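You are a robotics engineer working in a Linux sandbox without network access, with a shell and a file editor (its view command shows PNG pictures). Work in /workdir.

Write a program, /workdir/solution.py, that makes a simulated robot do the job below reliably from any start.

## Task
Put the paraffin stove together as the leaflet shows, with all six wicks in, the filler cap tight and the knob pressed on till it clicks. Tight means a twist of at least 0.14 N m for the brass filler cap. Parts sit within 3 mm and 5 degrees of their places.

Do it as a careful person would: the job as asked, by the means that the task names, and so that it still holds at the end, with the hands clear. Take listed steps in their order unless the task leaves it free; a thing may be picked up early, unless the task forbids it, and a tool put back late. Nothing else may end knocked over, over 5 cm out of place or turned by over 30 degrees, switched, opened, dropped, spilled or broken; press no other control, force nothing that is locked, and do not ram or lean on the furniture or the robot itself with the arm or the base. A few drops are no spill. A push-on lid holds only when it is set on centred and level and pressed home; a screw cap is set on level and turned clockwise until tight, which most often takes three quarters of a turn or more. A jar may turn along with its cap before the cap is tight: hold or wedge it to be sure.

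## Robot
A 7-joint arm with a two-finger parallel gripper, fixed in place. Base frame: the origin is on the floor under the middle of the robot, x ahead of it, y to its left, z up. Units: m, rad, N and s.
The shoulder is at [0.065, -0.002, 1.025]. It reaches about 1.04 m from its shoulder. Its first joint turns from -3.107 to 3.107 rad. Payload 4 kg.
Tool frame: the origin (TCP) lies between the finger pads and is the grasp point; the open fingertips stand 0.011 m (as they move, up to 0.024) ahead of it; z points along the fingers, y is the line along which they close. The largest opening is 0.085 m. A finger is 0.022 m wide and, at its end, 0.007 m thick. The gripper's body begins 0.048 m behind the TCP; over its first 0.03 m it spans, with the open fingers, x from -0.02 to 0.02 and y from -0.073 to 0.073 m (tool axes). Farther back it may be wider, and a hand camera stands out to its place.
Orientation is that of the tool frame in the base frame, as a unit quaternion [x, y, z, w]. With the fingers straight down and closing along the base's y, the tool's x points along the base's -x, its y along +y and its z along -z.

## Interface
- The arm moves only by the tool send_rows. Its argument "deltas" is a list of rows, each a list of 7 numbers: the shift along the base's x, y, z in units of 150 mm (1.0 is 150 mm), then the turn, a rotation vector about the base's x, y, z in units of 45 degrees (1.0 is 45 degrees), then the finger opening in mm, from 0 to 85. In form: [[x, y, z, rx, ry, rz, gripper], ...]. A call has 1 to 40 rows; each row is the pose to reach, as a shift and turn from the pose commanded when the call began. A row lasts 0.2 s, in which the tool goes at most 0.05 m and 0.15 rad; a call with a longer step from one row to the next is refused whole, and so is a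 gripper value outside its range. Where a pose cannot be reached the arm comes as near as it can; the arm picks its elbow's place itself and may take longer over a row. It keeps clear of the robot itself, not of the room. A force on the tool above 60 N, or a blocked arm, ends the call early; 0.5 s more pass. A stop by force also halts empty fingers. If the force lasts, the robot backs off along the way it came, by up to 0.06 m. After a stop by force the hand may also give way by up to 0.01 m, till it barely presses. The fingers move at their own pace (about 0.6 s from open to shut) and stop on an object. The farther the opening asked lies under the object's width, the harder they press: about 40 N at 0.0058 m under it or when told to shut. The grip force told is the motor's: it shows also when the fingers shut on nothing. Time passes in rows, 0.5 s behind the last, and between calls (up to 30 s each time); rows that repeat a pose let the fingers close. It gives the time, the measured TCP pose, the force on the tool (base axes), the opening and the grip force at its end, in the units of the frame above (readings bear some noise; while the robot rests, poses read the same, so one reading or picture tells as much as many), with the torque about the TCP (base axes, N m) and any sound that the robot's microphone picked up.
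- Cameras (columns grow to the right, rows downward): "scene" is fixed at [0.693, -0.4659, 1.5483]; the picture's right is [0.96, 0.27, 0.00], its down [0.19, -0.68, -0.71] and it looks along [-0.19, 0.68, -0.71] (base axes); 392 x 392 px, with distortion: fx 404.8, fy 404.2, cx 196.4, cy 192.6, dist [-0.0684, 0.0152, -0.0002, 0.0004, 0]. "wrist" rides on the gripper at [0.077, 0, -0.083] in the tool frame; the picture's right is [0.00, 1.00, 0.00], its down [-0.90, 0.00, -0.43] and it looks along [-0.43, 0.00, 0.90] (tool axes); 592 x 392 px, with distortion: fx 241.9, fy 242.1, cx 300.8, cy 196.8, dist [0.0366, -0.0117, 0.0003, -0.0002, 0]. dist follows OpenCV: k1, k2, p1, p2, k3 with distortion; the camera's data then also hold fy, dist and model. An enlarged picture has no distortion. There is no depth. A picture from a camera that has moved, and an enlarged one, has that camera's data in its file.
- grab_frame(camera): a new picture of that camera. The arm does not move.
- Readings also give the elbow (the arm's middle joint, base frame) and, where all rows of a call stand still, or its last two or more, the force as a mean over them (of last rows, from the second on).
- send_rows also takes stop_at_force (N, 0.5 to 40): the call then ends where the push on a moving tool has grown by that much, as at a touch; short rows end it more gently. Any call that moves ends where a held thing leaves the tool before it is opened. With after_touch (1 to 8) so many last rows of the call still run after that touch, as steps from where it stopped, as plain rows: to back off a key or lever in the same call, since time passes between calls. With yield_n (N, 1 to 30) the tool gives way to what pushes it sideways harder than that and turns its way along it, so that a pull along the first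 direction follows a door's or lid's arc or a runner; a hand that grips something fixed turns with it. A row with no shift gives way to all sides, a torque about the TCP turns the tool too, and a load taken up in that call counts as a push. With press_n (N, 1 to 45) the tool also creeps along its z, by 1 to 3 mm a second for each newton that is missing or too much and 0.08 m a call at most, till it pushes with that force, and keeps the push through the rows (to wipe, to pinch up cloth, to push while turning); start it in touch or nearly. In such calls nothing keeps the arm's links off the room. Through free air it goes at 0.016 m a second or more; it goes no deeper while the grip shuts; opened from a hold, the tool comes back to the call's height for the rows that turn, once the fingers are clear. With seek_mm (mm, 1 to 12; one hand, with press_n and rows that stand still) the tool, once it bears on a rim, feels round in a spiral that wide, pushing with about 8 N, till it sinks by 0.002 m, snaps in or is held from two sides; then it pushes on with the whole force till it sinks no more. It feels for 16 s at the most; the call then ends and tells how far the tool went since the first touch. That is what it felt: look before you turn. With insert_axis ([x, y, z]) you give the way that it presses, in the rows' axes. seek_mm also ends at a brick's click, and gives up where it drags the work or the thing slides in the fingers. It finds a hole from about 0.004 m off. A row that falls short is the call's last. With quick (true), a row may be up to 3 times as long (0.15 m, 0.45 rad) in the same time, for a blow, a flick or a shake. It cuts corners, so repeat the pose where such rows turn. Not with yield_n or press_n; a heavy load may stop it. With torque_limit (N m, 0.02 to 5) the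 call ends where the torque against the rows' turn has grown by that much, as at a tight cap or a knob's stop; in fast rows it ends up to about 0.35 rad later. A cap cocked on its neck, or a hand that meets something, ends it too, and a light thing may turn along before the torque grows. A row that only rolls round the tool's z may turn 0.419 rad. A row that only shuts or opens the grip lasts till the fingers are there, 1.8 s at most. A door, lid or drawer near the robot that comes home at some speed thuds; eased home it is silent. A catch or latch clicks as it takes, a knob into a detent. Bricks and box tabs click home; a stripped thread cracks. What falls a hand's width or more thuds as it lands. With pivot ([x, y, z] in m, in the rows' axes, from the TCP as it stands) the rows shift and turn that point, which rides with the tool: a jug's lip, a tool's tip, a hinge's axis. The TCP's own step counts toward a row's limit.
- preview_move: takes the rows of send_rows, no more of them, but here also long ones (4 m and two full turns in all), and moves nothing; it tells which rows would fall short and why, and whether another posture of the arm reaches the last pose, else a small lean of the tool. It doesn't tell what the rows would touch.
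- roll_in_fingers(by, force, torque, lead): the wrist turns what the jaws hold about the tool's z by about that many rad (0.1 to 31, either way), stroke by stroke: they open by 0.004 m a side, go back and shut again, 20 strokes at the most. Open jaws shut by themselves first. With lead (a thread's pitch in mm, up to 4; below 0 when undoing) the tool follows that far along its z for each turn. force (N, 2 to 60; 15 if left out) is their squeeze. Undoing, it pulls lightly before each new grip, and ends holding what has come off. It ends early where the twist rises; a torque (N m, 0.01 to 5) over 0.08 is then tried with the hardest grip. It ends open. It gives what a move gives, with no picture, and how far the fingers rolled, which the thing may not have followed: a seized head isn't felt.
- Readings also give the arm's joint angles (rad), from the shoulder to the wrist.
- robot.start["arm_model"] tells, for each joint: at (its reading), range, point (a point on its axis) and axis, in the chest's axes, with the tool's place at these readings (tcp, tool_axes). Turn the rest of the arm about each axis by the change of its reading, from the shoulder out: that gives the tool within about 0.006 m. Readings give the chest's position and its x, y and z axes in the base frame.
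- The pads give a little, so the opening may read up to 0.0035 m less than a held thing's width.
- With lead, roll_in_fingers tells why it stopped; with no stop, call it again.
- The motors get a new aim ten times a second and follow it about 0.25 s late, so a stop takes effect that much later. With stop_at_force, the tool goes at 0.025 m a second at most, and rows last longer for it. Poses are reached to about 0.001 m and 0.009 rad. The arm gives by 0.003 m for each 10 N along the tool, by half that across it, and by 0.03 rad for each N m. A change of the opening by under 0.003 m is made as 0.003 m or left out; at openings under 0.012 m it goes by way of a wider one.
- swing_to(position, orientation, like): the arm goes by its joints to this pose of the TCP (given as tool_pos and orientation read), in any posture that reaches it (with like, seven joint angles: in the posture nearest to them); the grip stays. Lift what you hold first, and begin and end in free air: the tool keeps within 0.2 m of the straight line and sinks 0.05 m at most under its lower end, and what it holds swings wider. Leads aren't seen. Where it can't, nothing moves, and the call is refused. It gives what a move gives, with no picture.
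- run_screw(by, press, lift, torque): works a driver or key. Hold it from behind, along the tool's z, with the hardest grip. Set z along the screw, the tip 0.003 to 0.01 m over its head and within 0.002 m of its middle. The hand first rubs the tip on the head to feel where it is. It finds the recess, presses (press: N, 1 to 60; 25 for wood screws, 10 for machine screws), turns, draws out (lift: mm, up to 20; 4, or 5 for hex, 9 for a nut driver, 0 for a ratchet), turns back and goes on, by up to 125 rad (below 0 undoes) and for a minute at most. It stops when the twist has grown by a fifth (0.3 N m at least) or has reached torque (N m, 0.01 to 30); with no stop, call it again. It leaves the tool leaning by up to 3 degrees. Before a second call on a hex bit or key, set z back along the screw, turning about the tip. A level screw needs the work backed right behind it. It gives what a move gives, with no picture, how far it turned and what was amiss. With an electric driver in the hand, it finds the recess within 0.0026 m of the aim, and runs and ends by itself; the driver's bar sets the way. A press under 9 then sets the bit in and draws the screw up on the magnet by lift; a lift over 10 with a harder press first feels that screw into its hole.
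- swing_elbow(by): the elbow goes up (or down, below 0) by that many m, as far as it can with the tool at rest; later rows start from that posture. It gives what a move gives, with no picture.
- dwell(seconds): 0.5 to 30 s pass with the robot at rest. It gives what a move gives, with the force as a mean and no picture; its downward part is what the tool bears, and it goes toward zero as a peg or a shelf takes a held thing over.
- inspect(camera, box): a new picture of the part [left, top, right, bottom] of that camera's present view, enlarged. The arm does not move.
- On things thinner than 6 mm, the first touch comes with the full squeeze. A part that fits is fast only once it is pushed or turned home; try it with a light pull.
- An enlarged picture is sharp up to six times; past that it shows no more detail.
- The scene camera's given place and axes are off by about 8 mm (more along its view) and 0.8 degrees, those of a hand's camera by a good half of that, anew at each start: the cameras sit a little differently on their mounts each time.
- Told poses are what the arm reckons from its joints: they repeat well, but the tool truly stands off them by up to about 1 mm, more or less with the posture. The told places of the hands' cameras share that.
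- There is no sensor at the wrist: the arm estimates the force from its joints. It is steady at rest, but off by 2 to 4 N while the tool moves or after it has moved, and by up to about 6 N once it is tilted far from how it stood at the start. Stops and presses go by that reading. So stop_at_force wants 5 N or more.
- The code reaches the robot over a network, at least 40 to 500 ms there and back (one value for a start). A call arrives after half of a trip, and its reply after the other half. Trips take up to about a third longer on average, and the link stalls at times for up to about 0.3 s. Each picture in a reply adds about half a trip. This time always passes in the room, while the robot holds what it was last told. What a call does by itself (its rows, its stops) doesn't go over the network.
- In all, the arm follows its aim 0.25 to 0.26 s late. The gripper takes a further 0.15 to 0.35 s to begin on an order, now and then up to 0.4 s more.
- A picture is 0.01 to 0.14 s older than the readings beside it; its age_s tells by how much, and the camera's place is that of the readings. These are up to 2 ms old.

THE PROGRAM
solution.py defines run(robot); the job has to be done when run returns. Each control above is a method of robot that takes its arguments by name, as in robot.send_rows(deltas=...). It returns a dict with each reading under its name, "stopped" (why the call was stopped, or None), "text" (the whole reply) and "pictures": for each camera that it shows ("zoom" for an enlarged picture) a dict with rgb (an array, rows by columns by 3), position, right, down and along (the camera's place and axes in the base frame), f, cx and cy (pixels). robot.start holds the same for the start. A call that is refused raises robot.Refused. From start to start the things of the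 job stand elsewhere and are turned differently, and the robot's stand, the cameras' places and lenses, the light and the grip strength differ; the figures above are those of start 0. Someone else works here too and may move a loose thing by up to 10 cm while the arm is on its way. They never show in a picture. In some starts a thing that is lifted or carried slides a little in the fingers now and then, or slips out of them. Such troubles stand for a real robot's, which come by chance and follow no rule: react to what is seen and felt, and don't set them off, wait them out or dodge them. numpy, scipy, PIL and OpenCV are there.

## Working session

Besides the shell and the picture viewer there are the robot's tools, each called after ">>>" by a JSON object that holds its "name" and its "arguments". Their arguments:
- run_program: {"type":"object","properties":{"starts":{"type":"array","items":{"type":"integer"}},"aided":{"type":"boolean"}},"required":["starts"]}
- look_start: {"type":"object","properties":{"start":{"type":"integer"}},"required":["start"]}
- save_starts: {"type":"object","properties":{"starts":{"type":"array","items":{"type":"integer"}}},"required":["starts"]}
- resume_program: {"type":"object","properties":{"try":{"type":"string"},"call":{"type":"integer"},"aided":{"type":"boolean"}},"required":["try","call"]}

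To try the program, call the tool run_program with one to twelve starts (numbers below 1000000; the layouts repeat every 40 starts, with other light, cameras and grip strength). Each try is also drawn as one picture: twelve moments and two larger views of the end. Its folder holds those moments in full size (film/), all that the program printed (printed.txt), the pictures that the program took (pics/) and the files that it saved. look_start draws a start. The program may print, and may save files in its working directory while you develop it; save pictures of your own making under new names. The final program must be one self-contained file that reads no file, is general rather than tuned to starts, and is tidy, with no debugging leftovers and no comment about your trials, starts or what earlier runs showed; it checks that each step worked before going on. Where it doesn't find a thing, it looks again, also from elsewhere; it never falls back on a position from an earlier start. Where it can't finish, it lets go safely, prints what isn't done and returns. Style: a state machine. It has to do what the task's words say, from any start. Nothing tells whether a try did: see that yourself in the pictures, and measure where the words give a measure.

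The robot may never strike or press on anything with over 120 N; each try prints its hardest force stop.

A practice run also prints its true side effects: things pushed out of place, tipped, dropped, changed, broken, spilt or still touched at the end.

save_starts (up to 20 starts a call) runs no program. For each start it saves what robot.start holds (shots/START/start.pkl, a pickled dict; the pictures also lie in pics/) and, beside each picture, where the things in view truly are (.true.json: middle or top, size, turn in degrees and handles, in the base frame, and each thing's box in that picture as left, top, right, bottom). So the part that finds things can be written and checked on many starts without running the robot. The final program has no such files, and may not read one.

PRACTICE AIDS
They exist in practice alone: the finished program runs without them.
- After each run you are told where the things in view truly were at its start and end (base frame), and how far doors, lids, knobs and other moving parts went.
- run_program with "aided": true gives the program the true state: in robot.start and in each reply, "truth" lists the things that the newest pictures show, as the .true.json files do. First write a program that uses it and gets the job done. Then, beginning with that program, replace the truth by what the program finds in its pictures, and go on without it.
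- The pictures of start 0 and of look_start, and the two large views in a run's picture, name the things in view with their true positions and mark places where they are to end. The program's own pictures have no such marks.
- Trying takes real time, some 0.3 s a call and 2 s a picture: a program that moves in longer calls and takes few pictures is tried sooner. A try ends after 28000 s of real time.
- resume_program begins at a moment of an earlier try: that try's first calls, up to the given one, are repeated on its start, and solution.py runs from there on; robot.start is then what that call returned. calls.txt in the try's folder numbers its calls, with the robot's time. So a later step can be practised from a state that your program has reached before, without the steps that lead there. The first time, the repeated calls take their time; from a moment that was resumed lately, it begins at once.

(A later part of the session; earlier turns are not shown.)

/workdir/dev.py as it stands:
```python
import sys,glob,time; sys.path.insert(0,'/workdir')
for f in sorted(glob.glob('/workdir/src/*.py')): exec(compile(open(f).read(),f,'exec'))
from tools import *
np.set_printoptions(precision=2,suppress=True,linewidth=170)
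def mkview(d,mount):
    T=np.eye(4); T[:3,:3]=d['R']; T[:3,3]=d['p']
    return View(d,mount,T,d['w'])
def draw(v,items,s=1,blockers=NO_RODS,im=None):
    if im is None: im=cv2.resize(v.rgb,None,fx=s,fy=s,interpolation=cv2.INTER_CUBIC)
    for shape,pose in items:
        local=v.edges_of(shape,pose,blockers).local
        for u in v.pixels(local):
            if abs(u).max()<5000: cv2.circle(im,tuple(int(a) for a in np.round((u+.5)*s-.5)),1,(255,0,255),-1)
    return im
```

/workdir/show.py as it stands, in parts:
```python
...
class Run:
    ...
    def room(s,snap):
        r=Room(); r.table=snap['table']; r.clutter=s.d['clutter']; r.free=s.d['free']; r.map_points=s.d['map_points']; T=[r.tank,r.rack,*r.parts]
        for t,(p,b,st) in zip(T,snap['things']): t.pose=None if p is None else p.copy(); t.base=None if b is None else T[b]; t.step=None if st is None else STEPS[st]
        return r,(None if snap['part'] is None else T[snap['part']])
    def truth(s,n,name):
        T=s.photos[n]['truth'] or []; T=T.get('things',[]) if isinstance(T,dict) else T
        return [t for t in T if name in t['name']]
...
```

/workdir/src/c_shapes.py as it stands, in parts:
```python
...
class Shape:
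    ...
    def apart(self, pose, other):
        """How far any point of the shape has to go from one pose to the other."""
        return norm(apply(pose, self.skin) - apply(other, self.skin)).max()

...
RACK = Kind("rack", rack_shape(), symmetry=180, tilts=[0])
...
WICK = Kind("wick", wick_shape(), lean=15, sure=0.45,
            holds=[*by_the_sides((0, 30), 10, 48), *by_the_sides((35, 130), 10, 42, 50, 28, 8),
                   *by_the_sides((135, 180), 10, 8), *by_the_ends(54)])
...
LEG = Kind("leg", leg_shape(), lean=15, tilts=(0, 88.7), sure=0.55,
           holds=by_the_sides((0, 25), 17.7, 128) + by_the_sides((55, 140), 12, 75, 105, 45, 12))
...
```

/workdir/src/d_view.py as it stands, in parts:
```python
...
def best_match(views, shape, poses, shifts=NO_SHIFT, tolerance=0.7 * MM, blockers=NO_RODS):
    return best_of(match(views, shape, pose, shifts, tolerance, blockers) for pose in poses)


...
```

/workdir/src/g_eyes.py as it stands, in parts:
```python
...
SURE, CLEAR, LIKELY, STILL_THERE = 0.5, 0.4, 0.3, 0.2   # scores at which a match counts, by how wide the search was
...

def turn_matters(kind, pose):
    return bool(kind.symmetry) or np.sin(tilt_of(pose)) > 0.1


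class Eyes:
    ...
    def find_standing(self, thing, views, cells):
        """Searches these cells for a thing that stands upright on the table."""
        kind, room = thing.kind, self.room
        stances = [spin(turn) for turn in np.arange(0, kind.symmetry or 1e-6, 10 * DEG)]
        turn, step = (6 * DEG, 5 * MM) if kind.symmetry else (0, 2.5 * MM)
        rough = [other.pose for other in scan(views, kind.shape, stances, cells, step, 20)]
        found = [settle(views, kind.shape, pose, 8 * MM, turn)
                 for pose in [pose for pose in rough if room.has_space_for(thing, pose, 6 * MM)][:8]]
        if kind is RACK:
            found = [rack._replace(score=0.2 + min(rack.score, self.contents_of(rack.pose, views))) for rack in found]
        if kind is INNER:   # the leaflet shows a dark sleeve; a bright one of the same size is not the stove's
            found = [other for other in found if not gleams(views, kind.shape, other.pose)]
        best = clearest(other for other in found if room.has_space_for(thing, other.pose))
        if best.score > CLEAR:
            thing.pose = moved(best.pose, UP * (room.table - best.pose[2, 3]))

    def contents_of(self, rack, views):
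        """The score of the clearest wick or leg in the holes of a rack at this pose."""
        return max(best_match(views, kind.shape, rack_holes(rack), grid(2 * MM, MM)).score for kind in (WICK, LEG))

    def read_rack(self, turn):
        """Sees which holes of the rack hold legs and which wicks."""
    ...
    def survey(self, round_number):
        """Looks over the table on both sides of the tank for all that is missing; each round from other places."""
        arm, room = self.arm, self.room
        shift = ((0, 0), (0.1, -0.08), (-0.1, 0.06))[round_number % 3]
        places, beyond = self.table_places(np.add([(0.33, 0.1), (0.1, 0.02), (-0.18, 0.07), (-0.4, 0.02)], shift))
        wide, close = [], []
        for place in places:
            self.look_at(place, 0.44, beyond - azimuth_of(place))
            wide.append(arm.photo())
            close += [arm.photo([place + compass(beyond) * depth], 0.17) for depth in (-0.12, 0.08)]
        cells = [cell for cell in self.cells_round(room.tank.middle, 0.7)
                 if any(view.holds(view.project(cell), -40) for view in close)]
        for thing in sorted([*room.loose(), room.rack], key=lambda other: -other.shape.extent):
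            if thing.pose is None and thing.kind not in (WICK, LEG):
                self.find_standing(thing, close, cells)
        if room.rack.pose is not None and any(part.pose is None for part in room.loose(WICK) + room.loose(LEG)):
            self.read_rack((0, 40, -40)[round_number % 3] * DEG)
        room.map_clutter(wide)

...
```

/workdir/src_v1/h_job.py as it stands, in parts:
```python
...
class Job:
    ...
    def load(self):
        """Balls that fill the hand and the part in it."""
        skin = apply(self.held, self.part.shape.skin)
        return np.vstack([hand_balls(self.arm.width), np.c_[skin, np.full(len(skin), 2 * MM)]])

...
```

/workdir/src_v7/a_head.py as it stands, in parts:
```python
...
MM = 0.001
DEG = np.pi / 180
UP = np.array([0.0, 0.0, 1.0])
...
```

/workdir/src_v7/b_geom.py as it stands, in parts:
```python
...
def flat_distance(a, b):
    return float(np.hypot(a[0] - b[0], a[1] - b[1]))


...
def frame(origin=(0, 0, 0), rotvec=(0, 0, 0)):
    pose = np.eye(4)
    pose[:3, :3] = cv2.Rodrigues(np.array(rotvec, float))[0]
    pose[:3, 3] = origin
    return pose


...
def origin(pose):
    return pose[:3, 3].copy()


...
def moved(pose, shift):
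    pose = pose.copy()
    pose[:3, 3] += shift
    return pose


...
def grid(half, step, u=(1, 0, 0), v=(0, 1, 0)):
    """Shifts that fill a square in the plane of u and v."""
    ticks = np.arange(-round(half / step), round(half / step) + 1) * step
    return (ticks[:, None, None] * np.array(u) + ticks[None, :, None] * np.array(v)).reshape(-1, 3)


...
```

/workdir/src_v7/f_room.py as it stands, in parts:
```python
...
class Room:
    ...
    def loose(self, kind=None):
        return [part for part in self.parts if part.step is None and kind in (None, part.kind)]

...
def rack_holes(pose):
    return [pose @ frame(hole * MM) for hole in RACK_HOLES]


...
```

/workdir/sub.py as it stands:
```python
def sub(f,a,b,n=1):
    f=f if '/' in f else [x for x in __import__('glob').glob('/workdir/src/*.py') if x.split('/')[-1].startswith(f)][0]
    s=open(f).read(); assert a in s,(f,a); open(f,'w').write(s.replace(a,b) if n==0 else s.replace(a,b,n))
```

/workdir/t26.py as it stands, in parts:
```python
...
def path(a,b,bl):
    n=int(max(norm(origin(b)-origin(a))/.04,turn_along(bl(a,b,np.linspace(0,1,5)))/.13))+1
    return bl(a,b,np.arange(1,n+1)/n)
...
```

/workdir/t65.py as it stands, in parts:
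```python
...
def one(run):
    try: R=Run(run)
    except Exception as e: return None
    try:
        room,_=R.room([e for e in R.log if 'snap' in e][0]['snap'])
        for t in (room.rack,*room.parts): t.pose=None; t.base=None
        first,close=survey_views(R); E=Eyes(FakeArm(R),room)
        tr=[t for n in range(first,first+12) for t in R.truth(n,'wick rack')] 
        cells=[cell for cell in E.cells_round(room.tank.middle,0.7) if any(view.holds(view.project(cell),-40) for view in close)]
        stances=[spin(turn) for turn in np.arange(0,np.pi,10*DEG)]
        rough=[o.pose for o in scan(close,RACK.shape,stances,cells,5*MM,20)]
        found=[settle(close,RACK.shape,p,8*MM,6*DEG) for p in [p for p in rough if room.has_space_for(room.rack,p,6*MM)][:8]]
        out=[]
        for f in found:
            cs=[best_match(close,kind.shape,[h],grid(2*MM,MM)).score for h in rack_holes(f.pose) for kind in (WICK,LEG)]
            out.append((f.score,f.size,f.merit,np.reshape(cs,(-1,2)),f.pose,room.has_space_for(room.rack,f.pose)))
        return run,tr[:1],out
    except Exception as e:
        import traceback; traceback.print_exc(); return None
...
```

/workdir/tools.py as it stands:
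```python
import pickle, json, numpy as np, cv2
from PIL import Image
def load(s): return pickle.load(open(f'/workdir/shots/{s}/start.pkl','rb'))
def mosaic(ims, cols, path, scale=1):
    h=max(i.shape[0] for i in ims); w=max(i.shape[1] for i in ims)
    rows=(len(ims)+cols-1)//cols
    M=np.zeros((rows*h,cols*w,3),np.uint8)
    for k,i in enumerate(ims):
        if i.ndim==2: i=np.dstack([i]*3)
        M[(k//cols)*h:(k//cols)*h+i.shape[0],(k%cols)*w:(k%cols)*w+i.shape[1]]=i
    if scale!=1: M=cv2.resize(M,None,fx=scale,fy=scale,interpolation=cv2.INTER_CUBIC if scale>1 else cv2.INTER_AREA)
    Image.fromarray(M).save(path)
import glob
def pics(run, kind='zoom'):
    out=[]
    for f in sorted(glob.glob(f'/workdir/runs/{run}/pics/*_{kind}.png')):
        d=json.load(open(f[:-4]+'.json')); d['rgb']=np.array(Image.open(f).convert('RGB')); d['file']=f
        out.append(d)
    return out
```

```bash
cd /workdir && python - <<'EOF'
import re
s=open('t65.py').read()
s=s.replace("        room,_=R.room([e for e in R.log if 'snap' in e][0]['snap'])\n","        room,_=R.room([e for e in R.log if 'snap' in e][0]['snap']); tr=[room.rack.pose]\n")
s=s.replace("        tr=[t for n in range(first,first+12) for t in R.truth(n,'wick rack')] \n","        if run=='029_start89': tr=[frame((.2328,.526,room.table),UP*-31*DEG)]\n")
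open('t65.py','w').write(s)
EOF
export OMP_NUM_THREADS=1; time python t65.py; cat > t66.py <<'EOF'
from dev import *
res=[r for r in pickle.load(open('tmp/racks.pkl','rb')) if r]
for run,tr,out in res:
    good=[o for o in out if tr[0] is not None and flat_distance(origin(o[4]),origin(tr[0]))<6*MM]
    bad=[o for o in out if not any(o is g for g in good) and o[5]]
    f=lambda o:'%.2f/%3.0f max %.2f mean %.2f d%3.0f'%(o[0],o[2],o[3].max(),o[3].max(1).mean(),flat_distance(origin(o[4]),origin(tr[0]))*1e3)
    print(run.ljust(13), f(max(good,key=lambda o:o[0])) if good else 'NONE', '|', ' ; '.join(f(o) for o in sorted(bad,key=lambda o:-o[0]*o[3].max())[:2]))
EOF
python t66.py
```

```text
025_start10   0.57/ 47 max 0.46 mean 0.23 d  0 | 0.46/ 44 max 0.24 mean 0.09 d849 ; 0.44/ 40 max 0.22 mean 0.09 d420
025_start11   0.60/ 57 max 0.43 mean 0.25 d  0 | 0.44/ 27 max 0.23 mean 0.08 d357 ; 0.33/ 27 max 0.30 mean 0.10 d877
025_start12   0.67/ 56 max 0.43 mean 0.21 d  1 | 0.40/ 45 max 0.21 mean 0.11 d418 ; 0.39/ 41 max 0.21 mean 0.13 d422
025_start13   0.46/ 53 max 0.45 mean 0.23 d  2 | 0.47/ 44 max 0.24 mean 0.09 d388 ; 0.36/ 31 max 0.25 mean 0.09 d837
025_start14   0.54/ 70 max 0.48 mean 0.27 d  1 | 0.40/ 36 max 0.19 mean 0.09 d378 ; 0.42/ 39 max 0.18 mean 0.10 d375
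025_start9    0.61/ 80 max 0.46 mean 0.26 d  1 | 0.32/ 31 max 0.46 mean 0.20 d 41 ; 0.28/ 35 max 0.17 mean 0.11 d 65
026_start16   0.64/ 93 max 0.43 mean 0.27 d  0 | 0.39/ 46 max 0.43 mean 0.20 d 45 ; 0.39/ 27 max 0.29 mean 0.12 d340
026_start17   0.69/ 97 max 0.51 mean 0.30 d  1 | 0.41/ 32 max 0.29 mean 0.12 d352 ; 0.44/ 56 max 0.14 mean 0.08 d 24
026_start18   0.56/ 56 max 0.46 mean 0.26 d  0 | 0.34/ 42 max 0.23 mean 0.10 d328 ; 0.33/ 35 max 0.21 mean 0.12 d384
026_start19   0.46/ 58 max 0.48 mean 0.26 d  0 | 0.48/ 34 max 0.25 mean 0.06 d301 ; 0.38/ 35 max 0.21 mean 0.09 d862
027_start42   0.82/114 max 0.44 mean 0.25 d  0 | 0.48/ 33 max 0.18 mean 0.07 d296 ; 0.50/ 55 max 0.17 mean 0.08 d 48
027_start45   0.48/ 57 max 0.50 mean 0.26 d  1 | 0.41/ 37 max 0.18 mean 0.08 d856 ; 0.46/ 32 max 0.15 mean 0.05 d313
027_start47   0.48/ 52 max 0.51 mean 0.28 d  1 | 0.56/ 33 max 0.17 mean 0.06 d358 ; 0.36/ 32 max 0.16 mean 0.06 d816
027_start51   0.64/ 64 max 0.46 mean 0.25 d  1 | 0.43/ 40 max 0.20 mean 0.08 d877 ; 0.40/ 46 max 0.18 mean 0.08 d377
027_start53   0.69/ 90 max 0.42 mean 0.24 d  1 | 0.59/ 57 max 0.18 mean 0.09 d391 ; 0.37/ 32 max 0.28 mean 0.12 d330
027_start58   0.54/ 58 max 0.47 mean 0.29 d  1 | 0.38/ 32 max 0.23 mean 0.12 d818 ; 0.30/ 35 max 0.23 mean 0.11 d328
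028_start80   0.65/ 75 max 0.48 mean 0.27 d  1 | 0.53/ 40 max 0.18 mean 0.07 d353 ; 0.48/ 44 max 0.18 mean 0.09 d413
028_start81   0.62/ 63 max 0.50 mean 0.27 d  1 | 0.46/ 47 max 0.22 mean 0.09 d368 ; 0.45/ 43 max 0.17 mean 0.08 d382
028_start82   0.59/ 80 max 0.44 mean 0.26 d  1 | 0.36/ 38 max 0.42 mean 0.20 d 40 ; 0.54/ 40 max 0.19 mean 0.06 d295
028_start83   0.68/ 95 max 0.51 mean 0.28 d  1 | 0.48/ 64 max 0.28 mean 0.12 d 33 ; 0.29/ 36 max 0.29 mean 0.12 d 78
028_start84   0.49/ 71 max 0.41 mean 0.26 d  2 | 0.38/ 33 max 0.23 mean 0.10 d356 ; 0.39/ 34 max 0.17 mean 0.09 d419
028_start85   0.41/ 49 max 0.40 mean 0.24 d  3 | 0.51/ 44 max 0.17 mean 0.09 d428 ; 0.29/ 25 max 0.25 mean 0.10 d258
028_start86   0.43/ 51 max 0.40 mean 0.25 d  0 | 0.40/ 35 max 0.25 mean 0.10 d342 ; 0.51/ 47 max 0.16 mean 0.10 d414
028_start87   0.63/ 71 max 0.51 mean 0.28 d  0 | 0.32/ 28 max 0.40 mean 0.20 d 46 ; 0.50/ 48 max 0.20 mean 0.09 d398
028_start88   0.59/ 76 max 0.45 mean 0.24 d  0 | 0.37/ 29 max 0.20 mean 0.10 d310 ; 0.34/ 30 max 0.19 mean 0.08 d837
028_start95   0.70/103 max 0.49 mean 0.28 d  1 | 0.37/ 33 max 0.19 mean 0.09 d803 ; 0.39/ 43 max 0.14 mean 0.06 d 70
028_start96   0.56/ 80 max 0.38 mean 0.21 d  1 | 0.33/ 38 max 0.36 mean 0.17 d 41 ; 0.44/ 35 max 0.22 mean 0.08 d412
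028_start97   0.71/108 max 0.46 mean 0.29 d  1 | 0.53/ 76 max 0.13 mean 0.09 d  9 ; 0.47/ 65 max 0.14 mean 0.08 d 16
029_start124  0.57/ 83 max 0.47 mean 0.29 d  0 | 0.33/ 35 max 0.21 mean 0.11 d308 ; 0.34/ 31 max 0.19 mean 0.08 d814
029_start131  0.63/ 60 max 0.43 mean 0.30 d  1 | 0.44/ 51 max 0.21 mean 0.12 d440 ; 0.44/ 48 max 0.20 mean 0.12 d452
029_start134  0.67/ 92 max 0.47 mean 0.30 d  0 | 0.39/ 35 max 0.24 mean 0.11 d379 ; 0.40/ 38 max 0.22 mean 0.10 d370
029_start89   0.61/ 80 max 0.42 mean 0.28 d  2 | 0.38/ 38 max 0.43 mean 0.23 d 41 ; 0.47/ 44 max 0.20 mean 0.09 d406
029_start90   0.67/ 69 max 0.53 mean 0.26 d  0 | 0.47/ 45 max 0.29 mean 0.09 d849 ; 0.46/ 44 max 0.26 mean 0.08 d844
029_start91   0.62/ 60 max 0.46 mean 0.27 d  1 | 0.46/ 44 max 0.21 mean 0.09 d877 ; 0.40/ 45 max 0.23 mean 0.12 d439
029_start92   0.55/ 44 max 0.44 mean 0.22 d  1 | 0.35/ 35 max 0.24 mean 0.12 d340 ; 0.45/ 46 max 0.18 mean 0.08 d844
029_start93   0.59/ 76 max 0.52 mean 0.26 d  0 | 0.35/ 37 max 0.50 mean 0.21 d 41 ; 0.52/ 48 max 0.22 mean 0.09 d391
029_start94   0.56/ 69 max 0.43 mean 0.25 d  1 | 0.31/ 32 max 0.21 mean 0.11 d317 ; 0.34/ 30 max 0.17 mean 0.07 d853
029_start96   0.65/ 94 max 0.44 mean 0.27 d  1 | 0.53/ 36 max 0.23 mean 0.06 d412 ; 0.45/ 33 max 0.23 mean 0.12 d347
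029_start98   0.62/ 66 max 0.49 mean 0.29 d  0 | 0.47/ 45 max 0.24 mean 0.06 d822 ; 0.39/ 46 max 0.21 mean 0.13 d382
029_start99   0.65/ 88 max 0.44 mean 0.28 d  1 | 0.44/ 39 max 0.23 mean 0.12 d384 ; 0.40/ 35 max 0.21 mean 0.12 d326
real	6m41.585s
user	13m8.951s
sys	0m2.492s
```

```bash
cd /workdir && grep -n "def apart" -A6 src/c_shapes.py && cp -r src src_v8 && python - <<'EOF'
import sys; sys.path.insert(0,'/workdir')
from sub import sub
sub('g_','''        """Searches these cells for a thing that stands upright on the table."""''',
'''        """The pose of a thing that stands upright on the table in one of these cells, or None."""''')
sub('g_','''            found = [rack._replace(score=0.2 + min(rack.score, self.contents_of(rack.pose, views))) for rack in found]
''','''            found = [rack._replace(score=np.sqrt(max(2.2 * rack.score * fullness(views, rack.pose), 0)))
                     for rack in found]
''')
sub('g_','''        if best.score > CLEAR:
            thing.pose = moved(best.pose, UP * (room.table - best.pose[2, 3]))

    def contents_of(self, rack, views):
        """The score of the clearest wick or leg in the holes of a rack at this pose."""
        return max(best_match(views, kind.shape, rack_holes(rack), grid(2 * MM, MM)).score for kind in (WICK, LEG))
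''','''        return moved(best.pose, UP * (room.table - best.pose[2, 3])) if best.score > CLEAR else None

    def check_rack(self, views, cells):
        """Searches for the rack once more. If it turns out to be elsewhere, what it seemed to hold is forgotten."""
        room, rack = self.room, self.room.rack
        pose = self.find_standing(rack, views, cells)
        if pose is not None and RACK.shape.apart(pose, rack.pose) > 0.012:
            rack.pose = pose
            for part in room.parts:
                if part.base is rack:
                    part.pose = part.base = None
''')
sub('g_','''def turn_matters(kind, pose):''','''def fullness(views, rack):
    """How plainly the holes of a rack at this pose hold wicks and legs."""
    return np.mean([max(best_match(views, kind.shape, [hole], grid(2 * MM, MM)).score for kind in (WICK, LEG))
                    for hole in rack_holes(rack)])


def turn_matters(kind, pose):''')
sub('g_','''        for thing in sorted([*room.loose(), room.rack], key=lambda other: -other.shape.extent):
            if thing.pose is None and thing.kind not in (WICK, LEG):
                self.find_standing(thing, close, cells)
        if room.rack.pose is not None and any(part.pose is None for part in room.loose(WICK) + room.loose(LEG)):
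            self.read_rack((0, 40, -40)[round_number % 3] * DEG)
''','''        unread = any(part.pose is None for part in room.loose(WICK) + room.loose(LEG))
        if unread and room.rack.pose is not None:
            self.check_rack(close, cells)
        for thing in sorted([*room.loose(), room.rack], key=lambda other: -other.shape.extent):
            if thing.pose is None and thing.kind not in (WICK, LEG):
                thing.pose = self.find_standing(thing, close, cells)
        if unread and room.rack.pose is not None:
            self.read_rack((0, 40, -40)[round_number % 3] * DEG)
''')
EOF
./mk.sh exp/hooks.py; cat > t67.py <<'EOF'
from dev import *
res=[r for r in pickle.load(open('tmp/racks.pkl','rb')) if r]
G=[];B=[]
for run,tr,out in res:
    sc=lambda o: np.sqrt(max(2.2*o[0]*o[3].max(1).mean(),0))
    good=[o for o in out if flat_distance(origin(o[4]),origin(tr[0]))<6*MM]
    bad=[o for o in out if not any(o is g for g in good) and o[5]]
    G.append(max(map(sc,good))); B.append(max(map(sc,bad)))
print(np.array(G)); print(np.array(B)); print((np.array(G)-B).min())
EOF
python t67.py; python an.py 029_start96 '!!' 400 | tail -20
```

```text
135:    def apart(self, pose, other):
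136-        """How far any point of the shape has to go from one pose to the other."""
137-        return norm(apply(pose, self.skin) - apply(other, self.skin)).max()
138-
139-    @property
140-    def skin(self):
141-        return self.surface(30 * MM)
[0.54 0.57 0.56 0.48 0.56 0.59 0.62 0.67 0.57 0.51 0.67 0.53 0.54 0.6  0.61 0.58 0.63 0.61 0.58 0.65 0.53 0.47 0.48 0.63 0.56 0.66 0.51 0.67 0.6  0.65 0.66 0.62 0.62
 0.61 0.51 0.58 0.56 0.62 0.63 0.63]
[0.31 0.29 0.33 0.33 0.3  0.38 0.42 0.33 0.29 0.28 0.3  0.27 0.27 0.3  0.34 0.31 0.31 0.29 0.4  0.35 0.29 0.31 0.33 0.37 0.28 0.27 0.35 0.32 0.28 0.34 0.31 0.43 0.31
 0.33 0.3  0.4  0.27 0.35 0.33 0.34]
0.14782530380129622
>> approach pan support t=717 cpu=168 call=421
      grip cost 0.03 (25, 0, np.float64(0.0), 0) rel -1 pitch 25 roll 0 crowd 0.0 open 14 (330.2 726.4 0.0) tilt 0.0 dir 0 yaw 69.1
      measure_loose v [187] score 0.78 (331.4 728.2 0.0) tilt 0.0 dir 0 yaw 68.8 | T-e [-0.4 -0.2 -0.3] tilt 0 yaw -21.0
      measure_loose v [188] score 0.79 (331.4 727.8 0.1) tilt 0.0 dir 0 yaw 68.6 | T-e [-0.4  0.2 -0.4] tilt 0 yaw -21.0
>> take_hold pan support t=722 cpu=169 call=425
>> carry pan support t=727 cpu=169 call=428
      setting cost 0.02 seat rel 2 pitch 25 roll -0 (495.0 336.5 185.5) tilt 0.0 dir -84 yaw 40.1
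      measure_held v [189] 0.79/107 0.76/104 0.79/108  change [-0.5 -0.4  0.1] 0.5deg w 6.0 | T-e [-0.2 -0.   0.3] tilt 0 yaw -35.0
>> line_up pan support t=739 cpu=172 call=432
      measure_held v [190] 0.70/94 0.71/95 0.79/106  change [-0.5 -0.4  0.2] 0.4deg w 6.0 | T-e [0.6 0.5 0.7] tilt 0 yaw -50.0
      measure_stove v [191, 192] scores 0.48 (494.5 336.4 0.0) tilt 0.0 dir 0 yaw -45.7 | T-e [0.8 0.4 0.2] tilt 0 yaw -49.0
      measure_held v [193] 0.74/100 0.74/100 0.80/111  change [-0.2 -0.2  0.3] 0.5deg w 6.0 | T-e [-0.3 -0.   0. ] tilt 1 yaw -47.0
      measure_stove v [194, 195] scores 0.38 (494.6 336.5 0.0) tilt 0.0 dir 0 yaw -46.7 | T-e [0.6 0.2 0.2] tilt 0 yaw -49.0
>> lower pan support t=743 cpu=175 call=439
   !! stopped in row 6: the force on the tool passed its limit at 60 N (the readings are from after the stop); the commanded pose is now the measured one | None | F [1.6 1.9 1.9] w 6.0 tcp [473.9 316.6 960. ] q
>> let_go pan support t=748 cpu=175 call=441
      measure_seated v [196] 0.72/108 0.78/118 score 0.72 off [0.2 1.5 0.1] tilt 0.4 yaw -1.5 | T-e [0.7 0.7 0.2] tilt 0 yaw -49.0
>> choose_part  t=752 cpu=175 call=444
>> finish  t=752 cpu=175 call=444
The stove is complete.
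```

```bash
cd /workdir && cat src/e_arm.py; sed -n '436,444p' runs/029_start96/calls.txt | cut -c1-700
```

```text
# ---------------------------------------------------------------- the arm

UPPER_ARM, FOREARM, WRIST_TO_TCP = 0.4208, 0.3143, 0.31
LONGEST_REACH = 0.72    # from the shoulder to the middle of the wrist
MOST_BEND = 2.0         # between the forearm and the fingers
EASY_JOINTS = np.array([0.0, 0.1, 0.0, 1.4, 0.0, 1.4, 0.0])
ROW_TURN = 0.13
GRIP_DEPTH = 8 * MM     # from the point that is gripped to the fingertips


class Trouble(Exception):
    """A step did not go as planned."""


class Slipped(Trouble):
    """The part has left the fingers."""


class NotThere(Trouble):
    """The part is not where it was thought to be."""


class FellShort(Trouble):
    """The arm cannot take a pose from its present posture."""


def wrist_of(tool):
    """The middle of the wrist, from the shoulder."""
    return origin(tool) - WRIST_TO_TCP * axis(tool) - SHOULDER


def forearm_to(wrist):
    """The direction of the forearm with the elbow up."""
    stretch = norm(wrist)
    droop = np.arccos(np.clip((FOREARM ** 2 + stretch ** 2 - UPPER_ARM ** 2) / (2 * FOREARM * stretch), -1, 1))
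    return apply(frame(rotvec=compass(bearing(wrist) + np.pi / 2) * droop), wrist / stretch)


def lean_of(tool):
    """The turn that takes the fingers from straight down to where they point."""
    return swing(-UP, axis(tool))


def twist_of(tool):
    """How far the hand is turned about its fingers, from having its camera on the side away from the robot."""
    return wrap(heading_of(frame(rotvec=-lean_of(tool)) @ tool) - azimuth_of(origin(tool)))


def strain(tool):
    """How awkward a tool pose is for the arm; infinite unless it is reached with the elbow up and the hand dipped."""
    wrist = wrist_of(tool)
    stretch = norm(wrist)
    if not 0.27 < stretch < LONGEST_REACH:
        return np.inf
    forearm, twist = forearm_to(wrist), twist_of(tool)
    bend, hinge = angle_between(forearm, axis(tool)), np.cross(forearm, axis(tool))
    dip = hinge @ compass(bearing(wrist) + np.pi / 2)
    roll = abs(twist + wrap(np.arctan2(hinge @ tool[:3, 0], -hinge @ tool[:3, 1]) - twist))
    if bend > MOST_BEND or dip < 0.1 or max(roll, abs(twist)) > 2.8:
        return np.inf
    return (max(stretch - 0.68, 0) * 25 + max(bend - 1.7, 0) * 3 + max(0.4 - dip, 0) * 4
            + 0.15 * roll + max(roll - 2.1, 0) * 2)


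def within_reach(tool, pivot=(0, 0, 0)):
    """Leans a tool pose toward the robot, about a point in the tool's frame, as far as the arm needs to reach it."""
    side = compass(azimuth_of(origin(tool)) - np.pi / 2)
    for angle in np.arange(0, 45, 2) * DEG:
        leaning = turned(tool, side * angle, apply(tool, pivot)) if angle else tool
        wrist, share = wrist_of(leaning), 0.97 if angle else 1
        if norm(wrist) < LONGEST_REACH * share and angle_between(forearm_to(wrist), axis(leaning)) < MOST_BEND * share:
            return leaning
    return tool


def drawn_back(tool, distance):
    return moved(tool, -axis(tool) * distance)


def hand_balls(width):
    """Balls (centre in the tool frame, radius) that fill the hand at this opening."""
    tip, half = fingertip(width) / MM, width / 2 / MM
    finger = [(x, half + 3.5, tip - back, 3.8) for x in (-7.5, 0, 7.5) for back in (3.5, 10, 17, 25, 33)]
    finger += [(0, half + 7.5, tip - back, 6) for back in (13, 21, 29, 37)]
    finger += [(x, half + 7, tip - 50, 10) for x in (-9, 9)] + [(x, half / 2 + 11, -55, 10) for x in (-9, 9)]
    finger += [(0, half + 20, tip - 50, 10), (0, 38 + 0.6 * half, -50, 10), (0, 52 + 0.25 * half, -70, 12)]
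    finger += [(0, 20, -75, 25), (70, 25, -168, 22)]
    body = [(0, 0, z, 47) for z in (-118, -160, -210, -260, -310)]
    body += [(84, 0, -94, 19), (57, 0, -105, 9), (-48, 0, -95, 24)]
    return np.vstack([finger, np.multiply(finger, (1, -1, 1, 1)), body]) * MM


def place_balls(pose, balls):
    return np.c_[apply(pose, balls[:, :3]), balls[:, 3]]


def blend(a, b, shares):
    """Poses between two tool poses. The hand turns the way that does not wind up its wrist."""
    azimuths = azimuth_of(origin(a)), azimuth_of(origin(b))
    start, end = (np.r_[origin(tool), apply(spin(-azimuth), lean_of(tool)), twist_of(tool), azimuth]
                  for tool, azimuth in zip((a, b), azimuths))
    change = end - start
    change[7] = wrap(change[7])
    if abs(wrap(change[6])) < 0.5:
        change[6] = wrap(change[6])
    return [frame(values[0:3], UP * values[7]) @ frame(rotvec=values[3:6]) @ hand_down((0, 0, 0), values[6])
            for values in start + np.outer(shares, change)]


def turn_along(poses):
    return sum(norm(rotvec_of(inverse(a) @ b)) for a, b in zip(poses, poses[1:]))


class Arm:
    """The robot's controls and cameras, in poses of the base frame."""

    def __init__(self, robot):
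        self.robot = robot
        self.sounds = []
        self.holding = False
        self._read(robot.start)
        self.opening = min(self.width, 0.085)
        self.mount = Mount()
        self.finder = View(robot.start["pictures"]["wrist"], self.mount)
        self.camera_in_tool = inverse(self.tool) @ self.finder.told

    def _read(self, reply):
        self.tool = self.aim = frame(reply["tool_pos"], Rotation.from_quat(reply["orientation"]).as_rotvec())
        self.force, self.width = np.array(reply["wrist_force"]), reply["gripper_width"]
        self.joints = np.array(reply["joint angles"])
        self.sounds.append(str(reply.get("heard") or ""))
        if self.holding and (self.width < 0.6 * MM or "left the tool" in (reply["stopped"] or "")):
            self.holding = False
            raise Slipped("the part has left the fingers")
        return reply

    def has_heard(self, word):
        return any(word in sound for sound in self.sounds)

    def _send(self, poses, **options):
        """Sends one row for each pose. Gives the reason if the robot stopped, and the number of rows that it tried."""
        rows = [[*(origin(pose) - origin(self.aim)) / 0.15, *rotvec_of(pose @ inverse(self.aim)) / (np.pi / 4),
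                 self.opening / MM] for pose in poses]
        reply = self._read(self.robot.send_rows(deltas=np.array(rows).tolist(), **options))
        short = re.search(r"out of reach\D*(\d+)", reply["text"])
        tried = int(short[1]) if short else len(poses)
        if short and not reply["stopped"]:
            self.aim = poses[tried - 1]
        return reply["stopped"], tried

    def follow(self, waypoints, step, leeway, **options):
        """Goes through these poses, falling short by leeway at most. Gives the reason if the robot stopped."""
        poses = []
        for a, b in zip([self.aim, *waypoints], waypoints):
            turn = turn_along(blend(a, b, np.linspace(0, 1, 5)))
            count = int(max(norm(origin(b) - origin(a)) / step, turn / ROW_TURN)) + 1
            poses += blend(a, b, np.arange(1, count + 1) / count)
        while poses:
            batch = poses[:38 if turn_along(poses[:38]) < 2.7 else 20]
            stopped, tried = self._send(batch + batch[-1:] * (len(batch) == len(poses)), **options)
            if stopped:
                return stopped
            if norm(origin(self.aim) - origin(self.tool)) + 0.1 * turn_along([self.aim, self.tool]) > leeway:
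                raise FellShort("the arm fell short")
            poses = poses[tried:]
        return None

    def move(self, *waypoints, step=0.045, leeway=0.025):
        stopped = self.follow(waypoints, step, leeway)
        if stopped:
            raise Trouble(stopped)

    def travel(self, way, step=0.045):
        """Goes a long way through free air, and lifts the elbow if it has swung aside."""
        self.move(*way, step=step)
        if abs(self.joints[2]) > 0.4:
            self._read(self.robot.swing_elbow(by=0.3))

    def feel(self, pose, limit=6):
        """Goes gently to a pose and stops at a touch. Tells whether there was one.

        The force is only an estimate, so a stop far from the pose counts once a firmer push has got no farther.
        """
        left = np.inf
        for extra in (0, 4, 4, 4):
            if not self.follow([pose], 4 * MM, 5 * MM, stop_at_force=limit + extra):
                return False
            before, left = left, norm(origin(pose) - origin(self.tool))
            if left < 3 * MM or left > before - 1.5 * MM:
                break
        return True

    def rise(self, height):
        self.move(within_reach(moved(self.tool, UP * height)), step=0.01, leeway=np.inf)

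    def nudge(self, shift):
        """Shifts the aim a little and waits, so that the force read is the one at rest."""
        self._send([moved(self.aim, shift)] * 2)

    def set_opening(self, opening):
        self.holding, self.opening = False, opening
        self._send([self.aim])

    def swing_to(self, pose, like=None):
        """Goes to a pose by the joints, ending near these angles, or else with the elbow up and the wrist unwound."""
        like = np.r_[azimuth_of(origin(pose)), EASY_JOINTS[1:6], twist_of(pose)] if like is None else like
        self._read(self.robot.swing_to(position=origin(pose).tolist(), like=like.tolist(),
                                       orientation=Rotation.from_matrix(pose[:3, :3]).as_quat().tolist()))

    def tool_at(self, joints):
        """The tool's pose at these joint angles."""
        model, pose = self.robot.start["arm_model"], frame(self.robot.start["chest position"])
        for point, direction, change in zip(model["point"], model["axis"], joints - model["at"]):
            pose = pose @ turned(np.eye(4), unit(direction) * change, point)
        return pose @ frame(model["tcp"], Rotation.from_matrix(np.transpose(model["tool_axes"])).as_rotvec())

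    def unwind(self):
        """Lifts the wrist high and then takes the easiest posture, in swings so short that their way is known."""
        easy = np.r_[azimuth_of(origin(self.tool)), EASY_JOINTS[1:]]
        for goal in (np.where([0, 1, 0, 1, 0, 0, 0], easy, self.joints), easy):
            count = int(abs(goal - self.joints).max() / 0.5) + 1
            for joints in np.linspace(self.joints, goal, count + 1)[1:]:
                self.swing_to(self.tool_at(joints), joints)

    def screw(self, turns, torque, lead):
        """Turns what lies between the fingers clockwise. Tells whether the twist rose to the torque."""
        reply = self._read(self.robot.roll_in_fingers(by=2 * np.pi * turns, force=20, torque=torque, lead=lead))
        self.opening = min(self.width, 0.085)
        return "torque" in (reply["stopped"] or "")

    def photo(self, points=None, margin=0.0):
        """A wrist picture, enlarged to these points and a margin round them."""
        size = self.finder.size
        low, high = np.zeros(2), size
        if points is not None:
            local = apply(inverse(self.tool @ self.camera_in_tool @ self.mount.offset), points)
            pixels = np.clip(self.finder.pixels(local), 0, size)
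            middle = (pixels.min(0) + pixels.max(0)) / 2
            half = np.ptp(pixels, axis=0) * 0.52 + margin * self.finder.focal / max(np.median(local[:, 2]), 0.05)
            half = size * np.clip((half / size).max(), 1 / 11, 1 / 2)
            middle = np.clip(middle, half, size - half)
            low, high = middle - half, middle + half
        reply = self.robot.inspect(camera="wrist", box=np.r_[low, high].round().astype(int).tolist())
        return View(reply["pictures"]["zoom"], self.mount, self.tool, self.width)

    def scene(self):
        return View(self.robot.grab_frame(camera="scene")["pictures"]["scene"], Mount())
436 743.4 s send_rows
437 743.4 s inspect
438 744.2 s inspect
439 744.3 s inspect
440 747.0 s send_rows
441 748.0 s send_rows
442 750.0 s send_rows
443 751.8 s send_rows
444 751.9 s inspect
```

```bash
cd /workdir && cat src/c_shapes.py; grep -l "passed its limit at 60" runs/02[5-9]*/printed.txt; grep -h -B1 "passed its limit at 60" runs/02[5-9]*/printed.txt | cut -c1-200
```

```text
# ---------------------------------------------------------------- what the things look like

COLOURS = {
    "red": lambda r, g, b: (r > 2.2 * g + 8) & (r > 2.2 * b + 8),
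    "brass": lambda r, g, b: (r > 1.15 * g) & (r < 2.2 * g) & (r > 2.4 * b + 8),
    "green": lambda r, g, b: (g > 1.45 * r + 3) & (g > 1.15 * b),
    "wood": lambda r, g, b: (r > 1.02 * g) & (g > 1.15 * b) & (r < 4 * b) & (r > 90),
    "white": lambda r, g, b: (b > 0.72 * r) & (r > 0.97 * b) & (r > 140),
    "pale": lambda r, g, b: (b > 0.5 * r) & (r > 0.97 * b) & (g < 1.15 * r) & (r > 55),
    "black": lambda r, g, b: (r < 55) & (g < 45) & (b < 45) & (g < 1.3 * r + 4),
    "dull": lambda r, g, b: (r < 2 * b + 5) & (b < r + 2) & (g < 1.05 * r + 2) & (g > 0.7 * r) & (r > 20) & (r < 170),
    "grey": lambda r, g, b: (r < 1.5 * b + 10) & (b < 1.4 * r + 10) & (g < 1.25 * r + 8) & (g > 0.7 * r - 8),
}
COLOURS.update({"not " + name: lambda r, g, b, test=COLOURS[name]: ~test(r, g, b) for name in ("red", "brass", "wood")})
EDGE_BINS = 8

# An edge's cue is the mix of red, green and blue that is stronger inside the edge than outside it.
ANY, LIGHT, RED, GREEN = np.zeros(3), unit([1, 1, 1]), np.array([1, 0, 0]), np.array([0, 1, 0])
REDDER, GREENER, WARMER = unit([1, -1, 0]), unit([-1, 1, 0]), unit([1, 0, -1])


def circle(count):
    return compass((np.arange(count) + 0.5) * 2 * np.pi / count)


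def marks_round(radius):
    """The directions in which a circle of this radius (mm) is sampled."""
    return circle(int(np.clip(8 * np.sqrt(radius), 12, 60)))


def layer_of(colour):
    return EDGE_BINS + list(COLOURS).index(colour)


class Shape:
    """The edges, colours and solids of a rigid thing. Its z runs up its axis from its foot."""

    def __init__(self, dark=False):
        self.dark = dark                    # whether only its outline shows
        self.edges = np.zeros((0, 12))      # point, tangent, outward direction, cue
        self.sides = np.zeros((0, 5))       # radius, height, cue of points on the outline of a round side
        self.paints = np.zeros((0, 4))      # point, layer of its colour
        self.halos = []                     # radius, layer of a colour that shows all round the thing
        self.rods = np.zeros((0, 9))
        self._surfaces = {}

    def _add_edges(self, points, tangents, outward, cue):
        rows = np.hstack(np.broadcast_arrays(points * MM, tangents, outward, cue))
        self.edges = np.vstack([self.edges, rows])
        return self

    def rim(self, radius, z, cue=ANY, at=0):
        out = marks_round(radius)
        return self._add_edges(at + out * radius + UP * z, np.cross(UP, out), out, cue)

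    def line(self, a, b, outward, cue=ANY, spacing=7):
        along = np.subtract(b, a)
        return self._add_edges(np.linspace(a, b, int(norm(along) / spacing) + 2), unit(along), unit(outward), cue)

    def side(self, radius, bottom, top, cue=ANY):
        heights = np.linspace(bottom, top, int(1.5 * np.sqrt(top - bottom)) + 1)
        self.sides = np.vstack([self.sides] + [[radius * MM, z * MM, *cue] for z in heights])
        return self

    def dab(self, colour, *points):
        self.paints = np.vstack([self.paints, np.c_[np.multiply(points, MM), np.full(len(points), layer_of(colour))]])
        return self

    def paint(self, colour, radius, *heights, at=0):
        return self.dab(colour, *[at + out * radius + UP * z for z in heights for out in marks_round(radius)[::2]])

    def halo(self, colour, radius):
        self.halos.append((radius * MM, layer_of(colour)))
        return self

    def rod(self, a, b, inner, outer):
        along = np.subtract(b, a)
        row = [*np.multiply(a, MM), *unit(along), norm(along) * MM, inner * MM, outer * MM]
        self.rods = np.vstack([self.rods, row])
        return self

    def tube(self, inner, outer, bottom, top, at=0):
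        return self.rod(at + UP * bottom, at + UP * top, inner, outer)

    def include(self, other, pose):
        """Adds the rims, colours and solids of another shape at a pose."""
        turn = pose[:3, :3].T
        edges = other.edges
        self.edges = np.vstack([self.edges, np.c_[apply(pose, edges[:, 0:3]), edges[:, 3:6] @ turn,
                                                  edges[:, 6:9] @ turn, edges[:, 9:12]]])
        self.paints = np.vstack([self.paints, np.c_[apply(pose, other.paints[:, :3]), other.paints[:, 3]]])
        self.rods = np.vstack([self.rods, place_rods(pose, other.rods)])

    def edges_from(self, eye):
        """All edges as they appear from a point in the shape's own frame."""
        rows = [self.edges]
        radius, z, cue = self.sides[:, 0:1], self.sides[:, 1:2], self.sides[:, 2:]
        aside = np.arccos(np.minimum(radius[:, 0] / max(norm(eye[:2]), 1e-6), 1))
        for sign in (-1, 1):
            out = compass(bearing(eye) + sign * aside)
            rows.append(np.hstack(np.broadcast_arrays(out * radius + UP * z, UP, out, cue))[aside > 0.5])
        return np.vstack(rows)

    def halos_from(self, eye):
        """The colour marks round the shape as it appears from a point in its own frame."""
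        ring = apply(frame(rotvec=swing(UP, eye - self.middle)), circle(24))
        marks = [np.c_[self.middle + ring * radius, np.full(len(ring), layer)] for radius, layer in self.halos]
        return np.reshape(marks, (-1, 4))

    def surface(self, spacing):
        """Points on the sides and ends of the solids, at most this far apart."""
        if spacing not in self._surfaces:
            points = []
            for rod in self.rods:
                length, inner, outer = rod[6:9]
                rings = [(outer, z) for z in np.linspace(0, length, int(length / spacing) + 2)]
                rings += product(np.arange(outer - spacing, inner, -spacing), (0, length))
                own = [circle(int(2 * np.pi * radius / spacing) + 6) * radius + UP * z for radius, z in rings]
                points.append(apply(frame(rod[0:3], swing(UP, rod[3:6])), np.vstack(own)))
            self._surfaces[spacing] = np.vstack(points)
        return self._surfaces[spacing]

    def underside(self, pose, spacing):
        """The lowest points of the shape at a pose, about this far apart."""
        points = apply(pose, self.surface(spacing))
        points = points[points[:, 2].argsort()]
        return points[np.unique(np.round(points[:, :2] / spacing) @ (1000, 1), return_index=True)[1]]

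    def flipped(self, pose):
        """The pose turned end for end."""
        return pose @ turned(np.eye(4), (np.pi, 0, 0), self.middle)

    def apart(self, pose, other):
        """How far any point of the shape has to go from one pose to the other."""
        return norm(apply(pose, self.skin) - apply(other, self.skin)).max()

    @property
    def skin(self):
        return self.surface(30 * MM)

    @cached_property
    def middle(self):
        return (self.skin.min(0) + self.skin.max(0)) / 2

    @cached_property
    def extent(self):
        return norm(self.skin - self.middle).max()


DECK = 85
TUBES = [33 * compass(angle * DEG) for angle in range(0, 360, 60)]
SOCKETS = [82 * compass(angle * DEG) for angle in (90, 210, 330)]
NECK = 84 * compass(-90 * DEG)
SPINDLE = 84 * compass(30 * DEG)
RACK_HOLES = [np.array([x, y, 5.0]) for x in range(-84, 85, 42) for y in (-22, 22)]


def strips_shape():
    """The pale strips on the sides of the wide open fingers, in the tool's frame."""
    shape = Shape()
    for side in (1, -1):
        for y, outward in ((44.2 * side, -side), (49.55 * side, side)):
            shape.line((11, y, -23), (11, y, 6), (0, outward, 0), LIGHT, 2.5)
        shape.line((11, 45.4 * side, -26.1), (11, 48.4 * side, -26.1), -UP, LIGHT, 0.5)
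        shape.rod((0, 47 * side, -26), (0, 47 * side, 9), 0, 3)
    return shape


def tank_shape():
    shape = Shape().tube(0, 104, 0, 48).tube(0, 95, 48, 56).tube(0, 78, 56, 60)
    shape.tube(0, 24.5, 56, DECK).tube(0, 16.4, DECK, 92).tube(41.1, 61.5, 56, DECK).tube(47.7, 52.4, DECK, 92)
    shape.tube(0, 3, 56, 99, SPINDLE).tube(0, 7, 56, 87, SPINDLE).tube(0, 11, 56, 100, NECK)
    shape.rim(16.4, 92).rim(41.1, DECK, -LIGHT).rim(52.4, 92).rim(61.5, DECK, REDDER)
    shape.rim(104.1, 48, GREENER).rim(8.7, 100, -RED, NECK).rim(11, 100, RED, NECK)
    shape.paint("green", 72, 62).paint("green", 92, 57).paint("brass", 10, 100, at=NECK)
    for at in TUBES:
        shape.rim(8.56, DECK, RED, at).tube(5.3, 8.56, 56, DECK, at)
    for at in SOCKETS:
        shape.rim(7.96, DECK, -GREEN, at).rim(10.6, DECK, GREEN, at).tube(6.3, 10.6, 56, DECK, at)
    return shape


def rack_shape():
    shape = Shape()
    for sign in (-1, 1):
        shape.line((-98, 40 * sign, 22), (98, 40 * sign, 22), (0, sign, 0))
        shape.line((100.5 * sign, -38, 22), (100.5 * sign, 38, 22), (sign, 0, 0))
        for y in (7.5 * sign, 22 * sign, 29 * sign):
            shape.rod((-100, y, 11), (100, y, 11), 0, 11)
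    for x, y in product(range(-63, 64, 42), (-28, 0, 28)):
        shape.dab("wood", (x, y, 22))
    for x, y in [*product((-80, -30, 30, 80), (-53, 53)), *product((-113, 113), (-20, 20))]:
        shape.dab("not wood", (x, y, 0))
    return shape


def knob_shape():
    shape = Shape().tube(0, 13.9, 0, 16.5).tube(0, 12.4, 16.5, 18)
    shape.rim(13.9, 16.5, RED).rim(13.9, 0, REDDER).rim(4, 0, -RED).side(14.2, 2, 15, REDDER)
    return shape.paint("red", 10, 0, 18).paint("red", 4, 18).paint("red", 14, 8).halo("not red", 19.5)


def cap_shape():
    shape = Shape().tube(0, 15.8, 0, 15.8).tube(0, 14.8, 15.8, 17)
    shape.rim(16, 16, RED).rim(15.8, -0.5, WARMER).rim(12, 0, -RED).side(16, 2, 14, WARMER)
    shape.paint("brass", 12, 17).paint("brass", 5, 17).paint("brass", 16, 8).paint("brass", 14.5, 0)
    return shape.halo("not brass", 21)


def wick_shape():
    shape = Shape().tube(0, 5, 3, 52).tube(0, 4, 0, 54)
    shape.rim(4, 54.2).rim(4.95, 16.6).rim(5, 3.8).side(4.75, 19, 51).side(4.85, 5, 15)
    return shape.paint("pale", 2.5, 54).paint("pale", 5, 28, 38, 48).paint("brass", 5, 5, 9, 13)


def inner_shape():
    shape = Shape().tube(0, 23, 0, 59).tube(0, 22, 59, 60)
    shape.rim(21.9, 60.2).rim(23, 58).rim(22.9, 0).rim(20, 0).side(23, 4, 56)
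    return shape.paint("dull", 17, 60).paint("dull", 8, 60).paint("grey", 23, 20, 40)


def outer_shape():
    shape = Shape().tube(41.5, 44.4, 0, 70)
    shape.rim(41.5, 70).rim(44.4, 70).rim(41.5, 0).rim(44.4, 0).side(44.4, 4, 66)
    return shape.paint("grey", 43, 0, 70)


def chimney_shape():
    shape = Shape().tube(56.1, 59, 0, 95)
    shape.rim(56.1, 95, -GREEN).rim(59, 95).rim(56.1, 0, -GREENER).rim(59, 0, GREENER).side(59, 4, 91, GREENER)
    return shape.paint("green", 57.5, 0, 95).paint("green", 59, 45).paint("green", 56, 45)


def leg_shape():
    shape = Shape().tube(0, 6, 0, 132).tube(0, 9, 132, 135).tube(0, 4, 135, 139).tube(0, 2, 139, 147)
    shape.rim(8.9, 135).rim(8.9, 132).rim(4.1, 135.4).rim(1, 147).rim(6, 1.8).side(5.95, 4, 66).side(5.95, 70, 128)
    for z in range(137, 147):
        shape.side(np.interp(z, (139, 147), (4, 1)), z, z)
    return shape.paint("grey", 6.5, 135).paint("grey", 6, 110)


def ring_shape():
    shape = Shape(dark=True).tube(61.9, 76, 0, 4).tube(88, 104.8, 0, 4).tube(101.4, 104.8, 4, 16.6)
    shape.rim(61.9, 0, LIGHT).rim(61.9, 4, LIGHT).rim(104.8, 16.6, -LIGHT).rim(104.8, 0, -LIGHT)
    for at in SOCKETS:
        shape.rim(4.3, 2, LIGHT, at)
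    return shape.paint("black", 70, 0, 4).paint("black", 95, 0, 4)


def pan_shape():
    shape = Shape().tube(52.7, 60, 0, 8.5).tube(52.7, 71, 8.5, 10.6)
    shape.rim(52.7, 10.6).rim(71, 10.6).paint("grey", 62, 10.6)
    for quarter in range(4):
        along, across = compass(quarter * 90 * DEG), compass((quarter + 1) * 90 * DEG)
        shape.rod(UP * 28.5, UP * 28.5 + along * 71, 0, 2.5).rod(UP * 20, UP * 20 + along * 71, 0, 2.5)
        for out in (across, -across):
            shape.line(along * 8 + out * 2.5 + UP * 31, along * 68 + out * 2.5 + UP * 31, out)
    return shape


# A way to hold a part. The pads close on the point contact (mm), where the part is width (mm) thick. They close along
# the shape's y, and the angle between the fingers and the part's axis lies within leans; or, rolled, along its axis.
# The hand may come slewed (a rotation vector) where the closing jaws turn the part into line. Angles are in degrees.
Hold = namedtuple("Hold", "leans contact width cost slew roll", defaults=(0, (0, 0, 0), 0))


def by_the_sides(leans, width, *heights):
    return [Hold(leans, (0, 0, z), width, 0.5 * rank) for rank, z in enumerate(heights)]


def by_the_ends(length):
    return [Hold((0, 0), (0, 0, length / 2), length, 1, roll=roll) for roll in (90, -90)]


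def by_the_wall(leans, radius, z, width, cant=0):
    return [Hold(leans, (0, side * radius, z), width, 0.3 * cant, (-side * cant, 0, 0)) for side in (1, -1)]


class Kind:
    """A kind of thing and how it is handled.

    symmetry: the turn (degrees) about its axis after which it looks the same; 0 if it is round.
    lean: the angle (degrees) between the fingers and its axis that suits it best.
    grip_turn: its holds are as good after any turn about its axis by a multiple of this angle (degrees).
    tilts: the angles (degrees) between its axis and the vertical at which it rests on a bare table.
    reversible: whether its two ends are alike.
    sure: the score at which a match of it ends a search.
    """

    def __init__(self, name, shape, holds=(), symmetry=0, lean=10, grip_turn=15, tilts=(0, 90, 180), reversible=False,
                 sure=0.58):
        self.name, self.shape, self.holds, self.tilts, self.reversible = name, shape, holds, tilts, reversible
        self.symmetry, self.lean, self.grip_turn, self.sure = symmetry * DEG, lean * DEG, grip_turn * DEG, sure


TANK = Kind("tank", tank_shape(), symmetry=360, tilts=[0])
RACK = Kind("rack", rack_shape(), symmetry=180, tilts=[0])
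KNOB = Kind("knob", knob_shape(),
            by_the_sides((0, 120), 27.5, 11) + by_the_sides((125, 180), 27.5, 7) + by_the_ends(18))
CAP = Kind("filler cap", cap_shape(),
           by_the_sides((0, 120), 31.6, 10.5) + by_the_sides((125, 180), 31.6, 6.5) + by_the_ends(17))
WICK = Kind("wick", wick_shape(), lean=15, sure=0.45,
            holds=[*by_the_sides((0, 30), 10, 48), *by_the_sides((35, 130), 10, 42, 50, 28, 8),
                   *by_the_sides((135, 180), 10, 8), *by_the_ends(54)])
INNER = Kind("inner sleeve", inner_shape(), lean=15,
             holds=[*by_the_sides((0, 30), 45, 46), *by_the_sides((35, 130), 45, 40, 52, 14),
                    *by_the_sides((135, 180), 45, 16), *by_the_ends(60)])
OUTER = Kind("outer sleeve", outer_shape(), by_the_wall((0, 20), 43, 61, 4) + by_the_wall((25, 50), 43, 59, 4),
             tilts=(0, 90), reversible=True)
CHIMNEY = Kind("chimney", chimney_shape(), by_the_wall((0, 50), 57.5, 84, 2.5), tilts=(0, 90), reversible=True)
LEG = Kind("leg", leg_shape(), lean=15, tilts=(0, 88.7), sure=0.55,
           holds=by_the_sides((0, 25), 17.7, 128) + by_the_sides((55, 140), 12, 75, 105, 45, 12))
RING = Kind("top ring", ring_shape(), symmetry=120, lean=0, tilts=[0],
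            holds=[*by_the_wall((5, 10), 103.1, 14.4, 2.5),
                   *(hold for cant in (0, 8, 16) for hold in by_the_wall((0, 0), 103.1, 12.5, 2.5, cant))])
PAN = Kind("pan support", pan_shape(), symmetry=90, lean=25, grip_turn=90, tilts=[0],
           holds=[Hold((0, 50), (-out, 0, 20), 6, 0.1 * abs(slew) + 0.03 * (out - 24), (0, 0, slew))
                  for out in (24, 36) for slew in (0, -12, 12, -22, 22)])

# seat: where the part's foot comes to rest (mm, tank's frame). entry: its foot's height where it meets its guide.
# drop: from how far over its seat it slides home by itself. sink: how far it goes down when it is made fast.
Step = namedtuple("Step", "kind seat entry drop sink", defaults=(0, 0))
STEPS = [
    Step(KNOB, SPINDLE + UP * 89.4, 99, sink=1.1),
    Step(CAP, NECK + UP * 92, 100, sink=4),
    *[Step(WICK, TUBES[k] + UP * 55, 85, drop=21) for k in (1, 2, 0, 3, 5, 4)],
    Step(INNER, UP * DECK, 109),
    Step(OUTER, UP * DECK, 109),
    Step(CHIMNEY, UP * DECK, 106),
    *[Step(LEG, at + UP * 55, 85, drop=14) for at in SOCKETS],
    Step(RING, UP * 190, 202),
    Step(PAN, UP * 185.5, 195),
]
runs/029_start96/printed.txt
>> lower pan support t=743 cpu=175 call=439
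   !! stopped in row 6: the force on the tool passed its limit at 60 N (the readings are from after the stop); the commanded pose is now the measured one | None | F [1.6 1.9 1.9] w 6.0 tcp [473.9 316.
```

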